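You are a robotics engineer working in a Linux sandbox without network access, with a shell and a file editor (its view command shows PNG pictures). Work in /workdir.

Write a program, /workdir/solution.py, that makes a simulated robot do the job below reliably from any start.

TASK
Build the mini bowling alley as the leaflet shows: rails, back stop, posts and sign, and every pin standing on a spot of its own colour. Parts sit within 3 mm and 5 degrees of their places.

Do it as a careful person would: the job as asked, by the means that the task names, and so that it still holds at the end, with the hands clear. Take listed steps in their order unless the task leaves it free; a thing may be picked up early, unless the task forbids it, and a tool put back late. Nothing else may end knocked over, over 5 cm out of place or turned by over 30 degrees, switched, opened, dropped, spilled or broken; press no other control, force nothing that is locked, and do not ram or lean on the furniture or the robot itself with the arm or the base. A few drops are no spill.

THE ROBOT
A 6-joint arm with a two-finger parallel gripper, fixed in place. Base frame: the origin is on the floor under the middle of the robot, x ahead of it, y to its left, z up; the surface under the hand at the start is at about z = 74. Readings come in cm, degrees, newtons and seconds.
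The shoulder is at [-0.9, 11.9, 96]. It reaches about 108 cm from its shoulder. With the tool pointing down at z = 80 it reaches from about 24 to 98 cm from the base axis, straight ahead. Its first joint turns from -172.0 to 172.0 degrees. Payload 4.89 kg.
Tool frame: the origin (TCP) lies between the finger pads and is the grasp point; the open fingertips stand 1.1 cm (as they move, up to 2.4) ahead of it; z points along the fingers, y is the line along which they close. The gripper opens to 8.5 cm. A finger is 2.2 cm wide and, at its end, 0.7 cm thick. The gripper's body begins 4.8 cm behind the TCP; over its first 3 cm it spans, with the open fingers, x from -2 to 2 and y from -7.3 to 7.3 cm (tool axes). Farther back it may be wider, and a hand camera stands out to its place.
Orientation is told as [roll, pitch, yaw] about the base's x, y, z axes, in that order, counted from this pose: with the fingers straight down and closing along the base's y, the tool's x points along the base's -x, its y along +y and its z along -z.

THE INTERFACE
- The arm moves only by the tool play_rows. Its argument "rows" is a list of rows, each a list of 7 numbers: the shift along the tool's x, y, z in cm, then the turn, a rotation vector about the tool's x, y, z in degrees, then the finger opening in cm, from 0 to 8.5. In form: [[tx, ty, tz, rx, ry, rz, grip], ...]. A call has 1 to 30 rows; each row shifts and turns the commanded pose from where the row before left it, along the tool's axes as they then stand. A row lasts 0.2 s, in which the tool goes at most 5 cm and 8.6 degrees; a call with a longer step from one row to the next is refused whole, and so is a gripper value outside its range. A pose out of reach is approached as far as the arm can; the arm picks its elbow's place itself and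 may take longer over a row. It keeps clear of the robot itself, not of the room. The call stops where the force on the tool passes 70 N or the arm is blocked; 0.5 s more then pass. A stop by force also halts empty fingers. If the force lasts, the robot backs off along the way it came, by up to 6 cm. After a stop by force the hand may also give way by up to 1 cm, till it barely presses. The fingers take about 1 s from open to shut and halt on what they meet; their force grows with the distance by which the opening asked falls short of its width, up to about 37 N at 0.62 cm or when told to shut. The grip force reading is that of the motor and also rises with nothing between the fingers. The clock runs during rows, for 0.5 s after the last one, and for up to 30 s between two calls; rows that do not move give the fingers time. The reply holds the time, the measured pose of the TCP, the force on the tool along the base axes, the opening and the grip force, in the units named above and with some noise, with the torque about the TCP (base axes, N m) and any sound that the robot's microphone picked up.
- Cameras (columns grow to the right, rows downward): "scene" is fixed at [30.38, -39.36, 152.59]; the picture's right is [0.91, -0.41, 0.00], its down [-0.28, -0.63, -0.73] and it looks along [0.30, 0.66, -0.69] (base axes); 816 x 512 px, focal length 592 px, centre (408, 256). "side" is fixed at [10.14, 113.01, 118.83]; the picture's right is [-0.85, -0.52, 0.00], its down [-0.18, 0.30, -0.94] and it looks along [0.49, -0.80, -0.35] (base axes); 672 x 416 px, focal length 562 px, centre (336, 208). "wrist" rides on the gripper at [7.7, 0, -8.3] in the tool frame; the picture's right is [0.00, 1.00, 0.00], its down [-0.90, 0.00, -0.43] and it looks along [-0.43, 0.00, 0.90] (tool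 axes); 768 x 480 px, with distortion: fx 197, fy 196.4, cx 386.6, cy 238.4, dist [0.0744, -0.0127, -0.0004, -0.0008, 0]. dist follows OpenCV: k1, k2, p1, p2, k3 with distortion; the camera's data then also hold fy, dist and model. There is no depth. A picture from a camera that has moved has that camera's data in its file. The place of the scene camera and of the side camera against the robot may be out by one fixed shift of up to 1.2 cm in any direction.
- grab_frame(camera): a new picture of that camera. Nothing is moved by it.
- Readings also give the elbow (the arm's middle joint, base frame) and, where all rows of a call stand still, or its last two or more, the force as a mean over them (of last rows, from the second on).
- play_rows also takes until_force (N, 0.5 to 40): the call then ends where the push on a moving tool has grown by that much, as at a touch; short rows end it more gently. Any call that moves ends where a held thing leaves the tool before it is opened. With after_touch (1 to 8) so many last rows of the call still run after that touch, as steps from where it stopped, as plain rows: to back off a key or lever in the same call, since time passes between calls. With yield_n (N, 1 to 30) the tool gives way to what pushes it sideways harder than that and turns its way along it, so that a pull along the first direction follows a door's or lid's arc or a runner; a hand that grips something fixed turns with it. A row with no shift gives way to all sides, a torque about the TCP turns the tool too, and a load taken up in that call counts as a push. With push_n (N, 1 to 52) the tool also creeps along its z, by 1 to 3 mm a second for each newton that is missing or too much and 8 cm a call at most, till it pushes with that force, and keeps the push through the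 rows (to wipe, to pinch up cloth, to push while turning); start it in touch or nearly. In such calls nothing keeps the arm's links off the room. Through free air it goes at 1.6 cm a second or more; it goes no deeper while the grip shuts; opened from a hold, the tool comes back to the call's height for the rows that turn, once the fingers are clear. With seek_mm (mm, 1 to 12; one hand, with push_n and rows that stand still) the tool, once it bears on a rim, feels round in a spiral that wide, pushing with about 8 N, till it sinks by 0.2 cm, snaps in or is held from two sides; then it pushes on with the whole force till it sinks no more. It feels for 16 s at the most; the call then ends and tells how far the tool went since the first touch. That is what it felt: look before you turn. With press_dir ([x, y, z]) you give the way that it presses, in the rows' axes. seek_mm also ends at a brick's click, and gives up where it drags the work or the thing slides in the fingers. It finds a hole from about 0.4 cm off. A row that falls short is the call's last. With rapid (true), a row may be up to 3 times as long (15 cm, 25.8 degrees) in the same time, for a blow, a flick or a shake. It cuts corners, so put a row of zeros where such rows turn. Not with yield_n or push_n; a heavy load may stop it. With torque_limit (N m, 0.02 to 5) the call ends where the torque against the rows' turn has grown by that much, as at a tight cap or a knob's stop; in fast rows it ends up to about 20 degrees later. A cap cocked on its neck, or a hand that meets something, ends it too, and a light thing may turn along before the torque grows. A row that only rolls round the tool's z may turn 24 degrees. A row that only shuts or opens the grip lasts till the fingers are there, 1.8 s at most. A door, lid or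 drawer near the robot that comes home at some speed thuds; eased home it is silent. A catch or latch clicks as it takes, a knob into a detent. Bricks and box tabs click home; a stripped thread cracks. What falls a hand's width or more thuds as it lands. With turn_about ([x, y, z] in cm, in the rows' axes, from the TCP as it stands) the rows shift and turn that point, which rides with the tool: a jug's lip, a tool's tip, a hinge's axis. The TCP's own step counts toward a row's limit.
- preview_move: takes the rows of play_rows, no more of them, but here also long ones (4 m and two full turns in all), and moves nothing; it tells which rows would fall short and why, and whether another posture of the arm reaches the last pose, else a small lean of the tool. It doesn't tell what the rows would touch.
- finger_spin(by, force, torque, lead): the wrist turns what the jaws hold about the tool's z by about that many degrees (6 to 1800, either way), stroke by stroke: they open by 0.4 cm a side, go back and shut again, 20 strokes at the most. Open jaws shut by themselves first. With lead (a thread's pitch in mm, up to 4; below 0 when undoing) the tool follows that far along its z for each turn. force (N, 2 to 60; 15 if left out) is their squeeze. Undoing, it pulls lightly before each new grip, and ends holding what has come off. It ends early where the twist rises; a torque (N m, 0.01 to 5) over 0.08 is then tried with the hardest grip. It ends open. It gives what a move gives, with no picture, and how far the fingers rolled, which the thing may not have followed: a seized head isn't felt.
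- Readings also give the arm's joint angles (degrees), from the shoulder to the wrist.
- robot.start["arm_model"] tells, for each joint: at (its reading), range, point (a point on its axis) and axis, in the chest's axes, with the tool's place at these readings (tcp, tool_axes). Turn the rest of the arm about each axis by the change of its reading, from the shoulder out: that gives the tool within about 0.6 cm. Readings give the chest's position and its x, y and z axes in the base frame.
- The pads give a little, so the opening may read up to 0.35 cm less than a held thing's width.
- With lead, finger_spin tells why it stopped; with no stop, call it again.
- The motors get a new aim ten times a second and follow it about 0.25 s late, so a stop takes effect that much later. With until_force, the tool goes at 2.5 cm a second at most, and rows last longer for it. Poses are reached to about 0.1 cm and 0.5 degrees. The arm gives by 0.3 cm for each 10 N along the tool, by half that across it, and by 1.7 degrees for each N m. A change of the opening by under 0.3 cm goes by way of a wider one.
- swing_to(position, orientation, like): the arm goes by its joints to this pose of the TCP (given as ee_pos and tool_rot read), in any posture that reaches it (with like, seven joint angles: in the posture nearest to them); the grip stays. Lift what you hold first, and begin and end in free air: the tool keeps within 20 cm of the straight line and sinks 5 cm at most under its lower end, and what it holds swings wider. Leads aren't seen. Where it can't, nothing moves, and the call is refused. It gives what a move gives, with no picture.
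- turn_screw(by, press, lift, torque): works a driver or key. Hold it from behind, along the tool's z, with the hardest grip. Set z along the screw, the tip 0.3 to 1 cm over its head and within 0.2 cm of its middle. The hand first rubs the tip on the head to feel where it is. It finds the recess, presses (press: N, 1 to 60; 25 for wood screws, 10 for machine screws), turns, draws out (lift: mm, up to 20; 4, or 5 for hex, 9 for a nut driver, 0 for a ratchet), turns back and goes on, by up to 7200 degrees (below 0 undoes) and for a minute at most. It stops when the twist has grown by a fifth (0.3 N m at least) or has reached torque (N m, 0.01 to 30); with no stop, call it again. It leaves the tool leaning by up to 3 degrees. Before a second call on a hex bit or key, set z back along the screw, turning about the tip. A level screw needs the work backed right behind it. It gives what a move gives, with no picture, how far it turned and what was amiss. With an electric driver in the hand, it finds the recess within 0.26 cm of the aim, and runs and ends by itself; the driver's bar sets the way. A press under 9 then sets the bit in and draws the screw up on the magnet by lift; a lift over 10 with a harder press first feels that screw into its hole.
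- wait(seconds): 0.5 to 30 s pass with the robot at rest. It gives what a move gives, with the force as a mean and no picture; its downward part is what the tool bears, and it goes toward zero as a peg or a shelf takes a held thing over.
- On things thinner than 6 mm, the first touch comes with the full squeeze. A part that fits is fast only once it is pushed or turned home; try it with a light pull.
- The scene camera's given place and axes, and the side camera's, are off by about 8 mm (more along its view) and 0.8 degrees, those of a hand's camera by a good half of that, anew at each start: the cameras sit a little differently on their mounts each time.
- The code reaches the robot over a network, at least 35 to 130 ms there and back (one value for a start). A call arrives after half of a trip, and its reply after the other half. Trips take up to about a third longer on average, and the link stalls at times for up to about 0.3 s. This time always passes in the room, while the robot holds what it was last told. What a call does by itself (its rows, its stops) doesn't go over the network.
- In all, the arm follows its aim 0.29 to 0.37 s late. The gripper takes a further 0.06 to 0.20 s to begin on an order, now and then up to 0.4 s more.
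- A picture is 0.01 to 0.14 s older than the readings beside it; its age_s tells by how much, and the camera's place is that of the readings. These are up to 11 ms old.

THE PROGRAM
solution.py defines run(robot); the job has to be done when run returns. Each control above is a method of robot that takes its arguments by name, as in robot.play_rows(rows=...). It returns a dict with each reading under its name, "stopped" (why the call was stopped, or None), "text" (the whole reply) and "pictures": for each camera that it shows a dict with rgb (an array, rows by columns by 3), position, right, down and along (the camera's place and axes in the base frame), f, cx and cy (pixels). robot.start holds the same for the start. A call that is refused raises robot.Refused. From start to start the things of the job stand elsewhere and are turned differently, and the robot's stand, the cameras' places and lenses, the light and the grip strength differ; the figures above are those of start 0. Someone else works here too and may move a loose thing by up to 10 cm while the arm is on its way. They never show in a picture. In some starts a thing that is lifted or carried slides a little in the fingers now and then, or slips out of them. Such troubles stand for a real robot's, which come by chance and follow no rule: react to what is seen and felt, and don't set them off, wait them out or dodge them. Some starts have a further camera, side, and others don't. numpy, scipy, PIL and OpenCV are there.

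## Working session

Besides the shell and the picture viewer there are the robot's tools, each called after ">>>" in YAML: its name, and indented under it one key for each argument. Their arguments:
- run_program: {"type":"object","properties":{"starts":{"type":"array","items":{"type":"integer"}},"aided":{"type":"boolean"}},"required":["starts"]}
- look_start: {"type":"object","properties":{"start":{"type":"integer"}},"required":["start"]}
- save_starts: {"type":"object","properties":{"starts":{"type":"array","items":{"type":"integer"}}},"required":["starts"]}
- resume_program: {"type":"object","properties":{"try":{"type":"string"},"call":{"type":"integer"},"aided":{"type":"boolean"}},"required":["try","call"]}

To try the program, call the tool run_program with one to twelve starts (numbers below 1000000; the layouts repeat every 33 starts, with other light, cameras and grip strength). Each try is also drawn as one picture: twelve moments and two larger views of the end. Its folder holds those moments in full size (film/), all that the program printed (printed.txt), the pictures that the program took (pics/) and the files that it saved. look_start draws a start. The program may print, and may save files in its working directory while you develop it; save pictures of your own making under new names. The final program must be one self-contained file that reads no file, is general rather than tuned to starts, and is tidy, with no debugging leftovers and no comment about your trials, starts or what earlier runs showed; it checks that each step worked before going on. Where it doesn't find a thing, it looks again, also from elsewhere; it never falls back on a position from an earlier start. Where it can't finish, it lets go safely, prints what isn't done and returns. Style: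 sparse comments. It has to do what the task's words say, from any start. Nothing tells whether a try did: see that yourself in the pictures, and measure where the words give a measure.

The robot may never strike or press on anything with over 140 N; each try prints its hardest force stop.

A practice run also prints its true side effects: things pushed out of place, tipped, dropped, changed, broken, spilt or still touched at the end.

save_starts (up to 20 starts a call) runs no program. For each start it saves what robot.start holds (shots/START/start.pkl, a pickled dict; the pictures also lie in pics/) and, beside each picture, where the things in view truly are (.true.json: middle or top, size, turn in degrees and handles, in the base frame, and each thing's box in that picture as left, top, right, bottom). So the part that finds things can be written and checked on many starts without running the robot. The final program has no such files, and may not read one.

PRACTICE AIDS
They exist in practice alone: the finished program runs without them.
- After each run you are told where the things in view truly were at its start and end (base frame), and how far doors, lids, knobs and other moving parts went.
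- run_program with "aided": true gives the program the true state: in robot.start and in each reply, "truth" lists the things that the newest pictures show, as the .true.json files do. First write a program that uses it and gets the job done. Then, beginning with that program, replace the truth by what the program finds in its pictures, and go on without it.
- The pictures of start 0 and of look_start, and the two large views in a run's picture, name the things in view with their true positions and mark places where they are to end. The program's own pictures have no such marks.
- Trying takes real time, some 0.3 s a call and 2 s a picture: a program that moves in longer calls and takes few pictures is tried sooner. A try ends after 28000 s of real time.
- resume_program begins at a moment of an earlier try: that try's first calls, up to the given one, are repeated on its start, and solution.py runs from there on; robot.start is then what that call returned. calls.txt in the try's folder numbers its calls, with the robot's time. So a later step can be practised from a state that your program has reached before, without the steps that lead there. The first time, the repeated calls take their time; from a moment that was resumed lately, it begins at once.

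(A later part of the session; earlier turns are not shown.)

```bash
cd /workdir && ls && wc -l p/*.py
```

```text
ba1.py
ba2.py
build.py
cal5.npy
caps.npy
col.py
col2.py
common.py
core.py
dev
e1.py
ed.py
g1.py
g2.py
g3.py
geo.py
lg.sh
mock.py
mount4.npy
mv.py
off.py
or1.py
p
pics
runs
shots
solution.py
src
start0
t1.py
t10.py
t11.py
t12.py
t13.py
t14.py
t15.py
t16.py
t17.py
t18.py
t19.py
t2.py
t20.py
t21.py
t22.py
t23.py
t24.py
t25.py
t26.py
t27.py
t28.py
t29.py
t3.py
t30.py
t31.py
t32.py
t33.py
t4.py
t5.py
t6.py
t7.py
t8.py
t9.py
tab.py
tab2.py
tl.py
tri.py
v
  299 p/10_base.py
  153 p/20_arm.py
   79 p/30_lane.py
  334 p/40_parts.py
  201 p/50_find.py
  128 p/60_room.py
  547 p/70_job.py
 1741 total
```

```bash
cd /workdir && cat p/70_job.py
```

```text
# ---------------------------------------------------------------- the job

class Place:
    def __init__(self, name, kind, at, yaw=0):
        self.name, self.kind, self.pose = name, kind, Pose(at, turn(yaw * Z))


Pick = namedtuple('Pick', 'room tool back opening grip hold')
SIDES = ((-1, 'left'), (1, 'right'))
RAIL_PLACES = [Place(f'{name} rail', RAIL, (side * GROOVE_X, GROOVE_MIDDLE, -GROOVE_DEPTH), 90) for side, name in SIDES]
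BACK_PLACE = Place('back stop', BACK_STOP, (0, SLOT_Y, 0))
POST_PLACES = [Place(f'{name} post', POST, (side * HOLE_X, HOLE_Y, 0)) for side, name in SIDES]
SIGN_PLACE = Place('sign', SIGN, (0, HOLE_Y, POST.length - SLEEVE_DEPTH))
PIN_PLACES = [Place(f'{colour} pin on spot {i + 1}', PINS[colour], SPOTS[i]) for i, colour in enumerate(SPOT_COLOURS)]
STAGES = [RAIL_PLACES, [BACK_PLACE], POST_PLACES, [SIGN_PLACE], PIN_PLACES[:7], PIN_PLACES[7:]]
PARKING = np.array([(0, 11, 0), (-4.5, 16, 0), (4.5, 16, 0), (-4.5, 7, 0), (4.5, 7, 0)])
TABLE_PATCH = (84, 132)


class Job(Room):
    def build(self):
        self.find_lane()
        for stage in STAGES:
            self.work_on(stage)
        for _ in range(3):
            self.inspect()
            if not self.empty(PIN_PLACES):
                break
            self.work_on(PIN_PLACES)

    def empty(self, places):
        return [place for place in places if not any(thing.place is place for thing in self.things)]

    def loose(self, kind):
        return [thing for thing in self.things if thing.kind is kind and not thing.place]

    def work_on(self, stage):
        kind = stage[0].kind
        if self.empty({BACK_STOP: RAIL_PLACES, SIGN: POST_PLACES}.get(kind, [])):
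            return
        step = self.set_post if kind is POST else self.set_pin if isinstance(kind, Rod) else self.set_panel
        setbacks = 0
        if stage is STAGES[4]:
            self.look_at_lane()
        for _ in range(6 * len(stage)):
            if not self.empty(stage) or setbacks > 3 + len(stage) // 2:
                break
            try:
                step(self.empty(stage))
            except Trouble as trouble:
                print(f'{kind.name if len(stage) < 3 else "pin"}: {trouble}')
                setbacks += 1
                self.let_go()
                self.look_again(kind, setbacks)

    # ---- looking

    def find_lane(self):
        """Finds the lane, fits the camera's place on the hand to it, and surveys the table."""
        middle = np.r_[self.kin.base[:2] + [25, 0], TABLE + LANE_RISE]
        views = [View(picture) for picture in self.arm.robot.start['pictures'].values()]
        score, lane = max((search_lane(view, middle, 90, 0.6) for view in views), key=lambda found: found[0])
        for direction in (0, 35, 70, -35, -70):
            if score > 0.42:
                break
            point = np.r_[self.kin.base[:2], middle[2]] + 58 * heading(direction)
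            for view in self.pictures([(point + 38 * Z, point)]):
                score, lane = search_lane(view, point, 60, 0.5)
        if score <= 0.42:
            raise Trouble('the lane is not in sight')
        views, lanes = [], []
        for facing, back, height, lean in ((0, 0, 24, 0), (-85, 7, 21, 22), (-85, -5, 21, -18), (0, 7, 21, 22),
                                           (85, -5, 21, -18), (85, 7, 21, 22)):
            hub = lane.at(SPOTS.mean(0))
            ahead = heading(bearing(self.outward(hub)) + facing)
            R = turn(lean * np.cross(ahead, Z)) @ axes(-Z, -ahead)
            tool = Pose(hub + height * Z - back * ahead - R @ self.arm.mount.p, R)
            if self.kin.spare(tool.p, R) > 0:
                self.travel(tool)
                view = self.arm.picture()
                score, found = search_lane(view, hub, 16, 0.25)
                if score > 0.42:
                    lane = found
                    views.append(view)
                    lanes.append(lane)
        self.calibrate(views, lanes)
        self.go(self.arm.aim.moved((TABLE + 22 - self.arm.aim.p[2]) * Z))
        survey = self.sweep(0)
        self.calibrate(views + survey, [self.lane] * len(views + survey))
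        leaflet = find_leaflet(survey)
        if leaflet:
            self.fence_off(survey, *leaflet)
        self.take_stock(survey)

    def calibrate(self, views, lanes):
        fitted = views and calibrate(views, lanes, self.arm.mount)
        if not fitted:
            raise Trouble('the spots could not be measured')
        self.arm.mount, self.lane = fitted

    def sweep(self, variant):
        """Pictures of all the table round the lane; each variant takes them from other places."""
        columns = np.array([-8, 4, 16]) - 7 * (variant % 3)
        rows = np.arange(-48, 53, 14) + 7 * (variant % 2)
        rows = rows if self.lane.local(self.arm.aim.p)[1] < 0 else rows[::-1]
        points = self.lane.at([(x, y, 0) for i, y in enumerate(rows) for x in columns[::1 if i % 2 else -1]])
        facings = bearing(self.lane.y) + np.array([0, 180])
        return self.pictures([(point + 28 * Z, point) for point in points], facings=facings, leans=(0,)) \
            if variant == 0 else self.pictures([(point + 30 * Z, point) for point in points])

    def take_stock(self, views):
        """Finds anew all that is not yet in its place."""
        self.things = update_pins(views, self.lane, self.lane, TABLE_PATCH,
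                                  [thing for thing in self.things if thing.place or thing.kind in PINS.values()])
        if self.empty(RAIL_PLACES + [BACK_PLACE]):
            speckle = Volume(views, View.speckle, self.lane, TABLE_PATCH)
            self.things += find_panels(speckle, RAIL, len(self.empty(RAIL_PLACES)), self.things)
            self.things += find_panels(speckle, BACK_STOP, len(self.empty([BACK_PLACE])), self.things)
            del speckle
        if self.empty(POST_PLACES):
            self.things += find_posts(views, self.lane, self.lane, TABLE_PATCH, len(self.empty(POST_PLACES)), self.things)
        if self.empty([SIGN_PLACE]):
            self.things += find_sign(views, self.lane, TABLE_PATCH)

    def look_again(self, kind, setbacks):
        if kind in PINS.values():
            self.look_at_pins(np.r_[self.arm.aim.p[:2], TABLE + 4])
            if sum(thing.kind in PINS.values() for thing in self.things) == len(SPOTS):
                return
        views = self.sweep(setbacks)
        self.follow_lane(views)
        self.take_stock(views)

    def look_at_lane(self):
        hub = self.lane.at(SPOTS.mean(0))
        for eye in ((0, 6, 24), (0, 14, 26), (-6, 8, 30)):
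            if self.follow_lane(self.pictures([(hub + self.lane.R @ eye, hub)])):
                return

    def look_at_pins(self, point):
        views = self.look_round(point)
        if views:
            self.follow_lane(views)
            self.things = update_pins(views, self.lane, Pose(point), (50, 50), self.things)
            self.judge_pins()

    def judge_pins(self):
        for pin in self.things:
            if pin.kind in PINS.values():
                foot = self.lane.local(pin.pose.p)
                homes = [place for place in PIN_PLACES if place.kind is pin.kind and norm((foot - place.pose.p)[:2]) < 0.2]
                pin.place = homes[0] if homes and angle_between(pin.pose.z, Z) < 4 else None

    def look_at_panel(self, panel):
        """Measures a panel from places straight over its top edge. Returns whether it showed there."""
        kind, views, taken = panel.kind, [], 0
        for i, height in enumerate(np.repeat(np.arange(11 + kind.half / 2.4, 32, 3), 2)):
            below = panel.pose.at(kind.top(kind.grip_at / 3) + (4.5 if i % 2 else -4.5) * X)
            facings = bearing(panel.pose.y) + np.add.outer([0, 180], [0, 15, -15]).ravel()
            ends = panel.pose.at(kind.top(kind.ends + [-1, 1]))
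            for view in self.pictures([(below + height * Z, ends)], facings=facings, leans=(0, 15), pulls=(0,)):
                self.follow_lane([view])
                taken, pose = taken + 1, kind.line_up(view, panel.pose, (1.0, 0.5))
                if pose:
                    panel.pose = pose
                    views += [view] if abs(pose.local(view.pose.p)[1]) < 0.9 else []
            pose = len(views) > 1 and kind.locate(views, panel.pose)
            if pose:
                panel.pose = pose
                return True
            if taken - len(views) > 2:
                break
        return False

    def look_at_post(self, post):
        views = self.look_round(post.middle, 3)
        post.pose, support = fit_at_rest(views, post)
        post.rechecked = True
        if support < 0.25 or has_gone(views, post):
            raise Trouble('it does not show where it was')

    def look_at_load(self):
        """Measures how the held thing sits in the fingers, and returns its pose."""
        view = self.arm.picture()
        self.follow_lane([view])
        pose = self.held.kind.locate_held(view, self.load, self.grip.at(PAD), self.first_sight)
        if pose:
            self.grip = pose.inverse() @ self.arm.pose
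        return self.load

    @property
    def load(self):
        return self.arm.pose @ self.grip.inverse()

    def inspect(self):
        self.look_at_pins(self.lane.at(SPOTS.mean(0) + 3 * Y + 4 * Z))

    # ---- taking and letting go

    def take(self, thing, tool, back, gauge, lift):
        """Goes in from `back` beside the tool's pose, grips the thing where it is `gauge` thick, and lifts it."""
        self.travel(tool.moved(back))
        opening, self.gauge = self.arm.grip, gauge
        reached = self.arm.move(tool, step=0.5, force=6)
        if reached:
            met = thing.pose.inverse() @ self.arm.pose
            self.arm.hand(0)
        if not reached or not self.gripping:
            self.arm.hand(opening)
            self.go(tool.moved(back))
            raise Trouble('it was not between the fingers' if reached else 'the hand met something on its way in')
        meant = thing.pose.inverse() @ tool
        self.held, self.origin, thing.place = thing, self.arm.aim, None
        self.grip = Pose(met.p * [1, 0, 1], meant.R @ turn(rotvec_of(meant.R.T @ met.R) * Y))
        self.first_sight = self.arm.picture(), self.load
        if lift:
            self.go(self.arm.aim.moved(lift * Z), step=1.2)

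    @property
    def gripping(self):
        return abs(self.arm.opening - self.gauge) < 0.36

    def lower(self, goal, force, gentle=1.0):
        """Lowers the load till it bears, slowly over the last stretch. Returns how far above the goal it stopped."""
        if self.arm.aim.p[2] < goal.p[2] + gentle or self.arm.move(goal.moved(gentle * Z), step=0.5, force=force):
            self.arm.move(goal.moved(-0.5 * Z), step=0.2, force=force)
        if not self.gripping:
            raise Trouble('it slipped out')
        return self.arm.pose.p[2] - goal.p[2]

    def release(self, back):
        thing, self.held = self.held, None
        thing.pose = self.load
        self.arm.hand(self.gauge + 1.7)
        self.go(self.arm.aim.moved(back), step=1.5)

    def let_go(self):
        """Puts back what the hand still holds, and draws the hand clear."""
        self.arm.play(np.zeros((2, 6)))
        if self.held and self.gripping:
            try:
                self.go(self.arm.aim.moved(4 * Z))
                self.travel(self.origin.moved(6 * Z))
                self.lower(self.origin, 6)
            except Trouble:
                self.arm.move(self.arm.aim.moved(-20 * Z), force=5)
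            self.release(-4 * self.arm.aim.z)
        elif self.held:
            self.things.remove(self.held)
            self.held = None
        self.arm.move(self.arm.aim.moved(max(TABLE + 14 - self.arm.aim.p[2], 0) * Z), force=10)

    def best_setting(self, poses, grip, rise, opening):
        """Of these poses for a thing, the one that leaves the hand most room, as (room, pose)."""
        held, self.held = self.held, None
        others, self.things = self.things, [thing for thing in self.things if thing is not held]
        tools = [pose @ grip for pose in poses]
        rooms = np.minimum(self.rate(tools, rise * Z, opening), self.rate(tools, [-5 * tool.z for tool in tools], opening))
        self.held, self.things = held, others
        turning = [self.kin.between(self.arm.aim, tool, 1)[2] for tool in tools]
        best = np.argmax(np.minimum(rooms, 1.2) - np.array(turning) / 1000)
        return rooms[best], poses[best]

    # ---- rails, back stop and sign

    def plan_panel(self, panel, place):
        """The best way to take a panel to its place, as (room, tool's pose in the panel's frame, yaw at the place)."""
        kind, options = panel.kind, []
        for side, yaw, depth in itertools.product((-1, 1), (0,) if kind is RAIL else (0, 180), (0.1, 1.0)):
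            grip = Pose(kind.top(kind.grip_at) - depth * Z, axes(-Z, side * X))
            tool, goal = panel.pose @ grip, self.lane @ place.pose @ Pose(R=turn(yaw * Z)) @ grip
            room = min(self.rate([tool], 6 * Z, kind.OPENING, TABLE, panel)[0], self.rate([goal], 6 * Z, kind.OPENING, target=panel)[0])
            options.append((min(room, 0.8) - self.kin.between(tool, goal, 1)[2] / 2000 - 0.1 * side + 0.1 * depth, grip, yaw))
        return max(options, key=lambda option: option[0])

    def set_panel(self, places):
        """One move toward filling these places: checks a panel that was just set, sets it true, or fetches one."""
        kind = places[0].kind
        pairs = [(panel, place) for place in places for panel in self.loose(kind)]
        near = [pair for pair in pairs if norm(self.offset(*pair).mean(0)) < 2.5]
        if not pairs:
            raise Trouble('not found')
        panel, place = near[0] if near else max(pairs[:len(self.loose(kind))], key=lambda pair: self.plan_panel(*pair)[0])
        if not self.look_at_panel(panel):
            raise Trouble('it does not show where it was')
        off = self.offset(panel, place)
        if (np.abs(off.mean(0)) < kind.slack).all() and (np.abs(off[:, 1:]) < (0.55, 0.45)).all():
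            panel.place = place
            return
        engaged = np.abs(off[:, :2]).max() < 1.0 and off[:, 2].max() < kind.travel - 0.35
        room, grip, yaw = self.plan_panel(panel, place)
        if room < -0.6:
            raise Trouble('no room for the hand')
        target = place.pose @ Pose(R=turn(yaw * Z))
        self.arm.grip = kind.OPENING
        if engaged:
            goal = self.lane @ target
            panel.pose = goal @ Pose(goal.local(panel.pose.p) * [1, 0, 1])
        self.take(panel, panel.pose @ grip, 4 * Z, kind.GAUGE, lift=0 if engaged else 6)
        if not engaged:
            self.travel((self.lane @ target @ self.grip).moved((kind.travel + 3) * Z))
        self.seat(target, engaged)
        self.release(5 * Z)

    def offset(self, panel, place):
        """How far the ends of a panel's top edge lie from where they belong, in the place's axes."""
        ends = panel.kind.top(panel.kind.ends)
        found = (self.lane @ place.pose).local(panel.pose.at(ends))
        return (found if panel.kind is RAIL else found[np.argsort(found[:, 0])]) - ends

    def seat(self, target, engaged):
        """Lets the held panel down into its place, and leaves it standing true there."""
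        kind = self.held.kind
        load, shift = self.load if engaged else self.look_at_load(), 0.0
        for attempt in range(7):
            height = (self.lane @ target).local(load.p)[2] if engaged else kind.travel + 0.7
            goal = self.lane @ target @ Pose(shift * X) @ self.grip
            self.go(goal.moved(height * Z))
            self.lower(goal, kind.push * (1 + 0.7 * engaged), gentle=kind.travel + 0.4)
            load = self.look_at_load()
            if (self.lane @ target).local(load.at(kind.grip_at * X))[2] > 0.33 and kind is not BACK_STOP:
                self.arm.feel_for_gap(10, 4)
                load = self.look_at_load()
            foot = (self.lane @ target).local(load.at([-kind.half * X, kind.half * X]))
            along, _, height = foot.mean(0)
            if height < 0.25 and (foot[:, 2].max() < 0.45 or attempt > 1):
                self.go(self.lane @ target @ Pose([np.clip(along, -0.1, 0.1) * (kind is RAIL), 0, height]) @ self.grip)
                return
            engaged = kind is BACK_STOP and height < 2.0
            if not engaged:
                self.go(self.arm.aim.moved((kind.travel + 0.7 - foot[:, 2].min()) * Z))
                riding = foot[0, 2] - foot[1, 2]
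                shift = shift + 0.15 * np.sign(riding) if abs(riding) > 0.4 and kind is RAIL else 0.1 * (attempt + 1) * (-1) ** attempt
        raise Trouble('it does not go in')

    # ---- posts and pins

    def rod_picks(self, rod):
        """The best way to take a rod for each place on it and each tilt of the hand from its axis."""
        kind, picks = rod.kind, []
        if rod.upright:
            frames = [rod.pose @ Pose(R=turn(yaw * Z)) for yaw in range(0, 360, 15)]
            holds, tilts = kind.holds[:1], (0, 15, 30, 45)
        else:
            frames = [Pose(rod.pose.p, axes(rod.pose.z, up * Z)) for up in (1, -1)]
            holds, tilts = kind.holds, (45, 55, 65, 90, 115, 130, 138)
        for hold, tilt in itertools.product(holds, dict.fromkeys(side * tilt for tilt in tilts for side in (1, -1))):
            options = [(frame, frame @ kind.grip(hold, tilt)) for frame in frames]
            options = [(frame, tool) for frame, tool in options if tool.z[2] < -0.5]
            lowest = [tool.at([[-1.1, 0, 2.4], [1.1, 0, 2.4]])[:, 2].min() for _, tool in options]
            tools = [tool.moved(max(rod.floor + 0.3 - low, 0) * Z) for (_, tool), low in zip(options, lowest)]
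            backs = [tool.z * max(TABLE + 12 - tool.p[2], 5) / tool.z[2] for tool in tools]
            turning = np.array([self.kin.between(self.arm.aim, tool, 1)[2] for tool in tools])
            found = []
            for margin in (1.8, 0.6):
                opening = kind.width(hold) + margin
                rooms = self.rate(tools, backs, opening, rod.floor - 1, rod) - 0.3 * (1.8 - margin)
                i = np.argmax(np.minimum(rooms, 1.2) - turning / 1000)
                found.append(Pick(rooms[i], tools[i], backs[i], opening, options[i][0].inverse() @ tools[i], hold))
                if rooms[i] > 0.7:
                    break
            picks.append(max(found, key=lambda pick: pick.room))
            if tilt == 0 and picks[-1].room > 0.9:
                break
        return picks

    def plan_rod(self, rod, picks, poses, least):
        """The best way to bring a rod to one of these poses with that much room, as (merit, rod, pick, pose), or None."""
        poses, plans = self.free(rod, poses), []
        for pick in picks:
            by_head = pick.hold == rod.kind.holds[0]
            fitting = [pose for pose in poses if (pose @ pick.grip).z[2] < -0.4 and (by_head or pose.z[2] < 0.5)]
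            if pick.room >= least and fitting:
                self.held = rod
                room, pose = self.best_setting(fitting, pick.grip, 4, rod.kind.width(pick.hold) + 1.7)
                self.held = None
                if room >= max(least, 0.2):
                    merit = min(pick.room, 1.2) + min(room, 1.2) - angle_between(pick.grip.z, -Z) / 60 + by_head
                    plans.append((merit, rod, pick, pose))
        return max(plans, key=lambda plan: plan[0], default=None)

    def free(self, rod, poses):
        others = [thing for thing in self.things if thing is not rod]
        return [pose for pose in poses if not any(Thing(rod.kind, pose).touches(other) for other in others)]

    def standing(self, at):
        return [self.lane @ Pose(at, turn(yaw * Z)) for yaw in range(0, 360, 15)]

    def lying(self, kind):
        """Poses on the lane from which a lying rod can be stood up."""
        poses = []
        for at, yaw in itertools.product(PARKING[:3], (90, 135, 45)):
            foot = at - kind.length / 2 * heading(yaw) + kind.radius * Z
            both = [self.lane @ Pose(foot, axes(heading(yaw), up * Z)) for up in (1, -1)]
            if any(pick.room > 0.4 and pick.hold == kind.holds[0] and pick.grip.z[2] < -0.4
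                   for pick in self.rod_picks(Thing(kind, both[0]))):
                poses += both
        return poses

    def choose_move(self, places):
        """Plans a rod's move to its place, else to where it can be taken better, else that of one in its way."""
        wanted = [rod for kind in dict.fromkeys(place.kind for place in places) for rod in self.loose(kind)]
        if not wanted:
            raise Trouble('not found')
        picks = {}

        def best(rods, poses, least):
            picks.update({rod: self.rod_picks(rod) for rod in rods if rod not in picks})
            plans = [self.plan_rod(rod, picks[rod], poses(rod), least) for rod in rods]
            return max(filter(None, plans), key=lambda plan: plan[0], default=None)

        def park(rods, least):
            rods = [rod for rod in rods if rod.moves < 3]
            for at in PARKING:
                plan = best(rods, lambda rod: self.standing(at), least)
                if plan:
                    return plan
            return best([rod for rod in rods if not rod.upright], lambda rod: self.lying(rod.kind), least)

        blockers = [thing for thing in self.things if isinstance(thing.kind, Rod) and thing not in wanted
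                    and (thing.kind is not POST or not thing.place) and any(norm(thing.middle - rod.middle) < 11 for rod in wanted)]
        for least in (0.4, 0.0, -0.5):
            for kind in dict.fromkeys(place.kind for place in places):
                for place in places:
                    plan = place.kind is kind and best(self.loose(kind), lambda rod: self.standing(place.pose.p), least)
                    if plan:
                        return plan[1:], place
                plan = park(self.loose(kind), least)
                if plan:
                    return plan[1:], None
            plan = park([thing for thing in blockers if not thing.place or least < 0.4], least)
            if plan:
                return plan[1:], None
        raise Trouble('no room for the hand')

    def take_rod(self, rod, pick, lift):
        """Checks from close by that the rod and its neighbours are as expected, and takes it."""
        tool, back, self.arm.grip = pick.tool, pick.back, pick.opening
        self.travel(tool.moved(back))
        view = self.arm.picture()
        pose, support = fit_at_rest([view], rod)
        near = [thing for thing in self.things if thing.kind in PINS.values() and norm(thing.middle - rod.middle) < 16]
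        doubt = support < rod.kind.proof or norm(pose.p - rod.pose.p) > 0.9
        if doubt and has_gone([view], rod) or not rod.rechecked and (doubt or any(has_gone([view], thing, 0.25) for thing in near)):
            rod.rechecked = True
            raise Trouble('things are not as last seen')
        pose = rod.pose if doubt else pose
        tool = tool.moved(pose.at(pick.hold * Z) - rod.pose.at(pick.hold * Z))
        rod.pose = Pose(pose.p, axes(pose.z, np.cross(pose.z, tool.y)))
        rod.moves += 1
        self.take(rod, Pose(tool.p, turn(swing(tool.y, -rod.pose.y)) @ tool.R), back, rod.kind.width(pick.hold), lift)

    def put_rod(self, pose):
        """Stands or lays the held rod on the lane."""
        rod, grip = self.held, self.grip
        if not rod.upright:
            self.travel((pose @ grip).moved(10 * Z))
            self.look_at_load()
            if angle_between(grip.z, self.grip.z) > 5:
                pose = self.other_setting(pose)
        target = self.lane.inverse() @ pose
        goal = pose @ self.grip
        self.travel(goal.moved(3 * Z))
        for attempt in range(4):
            short = self.lower(goal, 4)
            if not self.arm.stopped:
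                self.lower(goal.moved(-1.5 * Z), 4)
            if short > 2:
                raise Trouble('something is in its way')
            if norm((self.load.p - pose.p)[:2]) < 0.14 or attempt == 3:
                break
            self.go(goal.moved((short + 0.8) * Z))
        self.release(-5 * self.arm.aim.z)
        rod.pose, rod.rechecked = self.lane @ target, False

    def other_setting(self, pose):
        """A pose at the same place, or else a free one, that suits the way the rod now sits in the fingers."""
        for at in [self.lane.local(pose.p) * [1, 1, 0], *PARKING]:
            poses = self.free(self.held, self.standing(at))
            room, pose = self.best_setting(poses, self.grip, 4, self.gauge + 1.7) if poses else (0, None)
            if room > 0.2:
                return pose
        raise Trouble('it has turned in the fingers')

    def set_pin(self, places):
        (pin, pick, pose), place = self.choose_move(places)
        self.take_rod(pin, pick, lift=5)
        self.put_rod(pose)
        view = self.arm.picture()
        pose, support = fit_at_rest([view], pin, leeway=0.01)
        if support > pin.kind.proof:
            pin.pose = pose
            self.judge_pins()
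        if pin.place is not place or support <= pin.kind.proof:
            self.look_at_pins(pin.middle)

    def set_post(self, places):
        for post in self.loose(POST):
            if not post.rechecked:
                self.look_at_post(post)
        (post, pick, pose), place = self.choose_move(places)
        self.take_rod(post, pick, lift=6)
        if not place:
            return self.put_rod(pose)
        # From the lane's side, the camera sees the post's foot against the mat.
        facing = max((self.lane @ Pose(place.pose.p, turn(yaw * Z)) for yaw in (90, -90)),
                     key=lambda pose: (pose @ self.grip).x @ self.lane.y)
        if self.best_setting([facing], self.grip, HOLE_DEPTH + 5, self.gauge + 1.7)[0] > 0.5:
            pose = facing
        target = self.lane.inverse() @ pose
        for shifts in HOLE_SEARCH:
            self.travel((self.lane @ target @ self.grip).moved((HOLE_DEPTH + 5) * Z))
            self.look_at_load()
            for shift in shifts:
                goal = self.lane @ target @ Pose((*shift, 0)) @ self.grip
                if self.arm.aim.p[2] < goal.p[2] + HOLE_DEPTH + 3:
                    self.go(goal.moved((HOLE_DEPTH + 0.6) * Z))
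                short = self.lower(goal.moved((HOLE_DEPTH - 0.8) * Z), 4, gentle=1.4) - 0.8
                if short < -0.6:
                    self.lower(goal, 10)
                    post.place = place
                    self.release(7 * Z)
                    post.pose = self.lane @ place.pose
                    return
                self.go(self.arm.aim.moved((0.6 - min(short, 0)) * Z))
                if short > 0.35:
                    self.grip = self.grip.moved(short * Z)
                    break
        raise Trouble('it does not go into its hole')


HOLE_SEARCH = [[(0, 0), (0, 0), (0, 0)], [(0, 0), (0.15, 0), (-0.15, 0)],
               [(0, 0), (0.15, 0.1), (-0.15, -0.1), (0.3, 0), (-0.3, 0), (-0.15, 0.1), (0.15, -0.1)],
               [(x, y) for x in (0, 0.2, -0.2, 0.4, -0.4, 0.6, -0.6) for y in (0, 0.17, -0.17)]]


def run(robot):
    job = Job(robot)
    try:
        job.build()
    except (Trouble, robot.Refused) as trouble:
        print(f'Stopped: {trouble}')
    job.let_go()
    undone = [place.name for stage in STAGES for place in job.empty(stage)]
    print('Not done: ' + ', '.join(undone) if undone else 'The bowling alley is built.')
```

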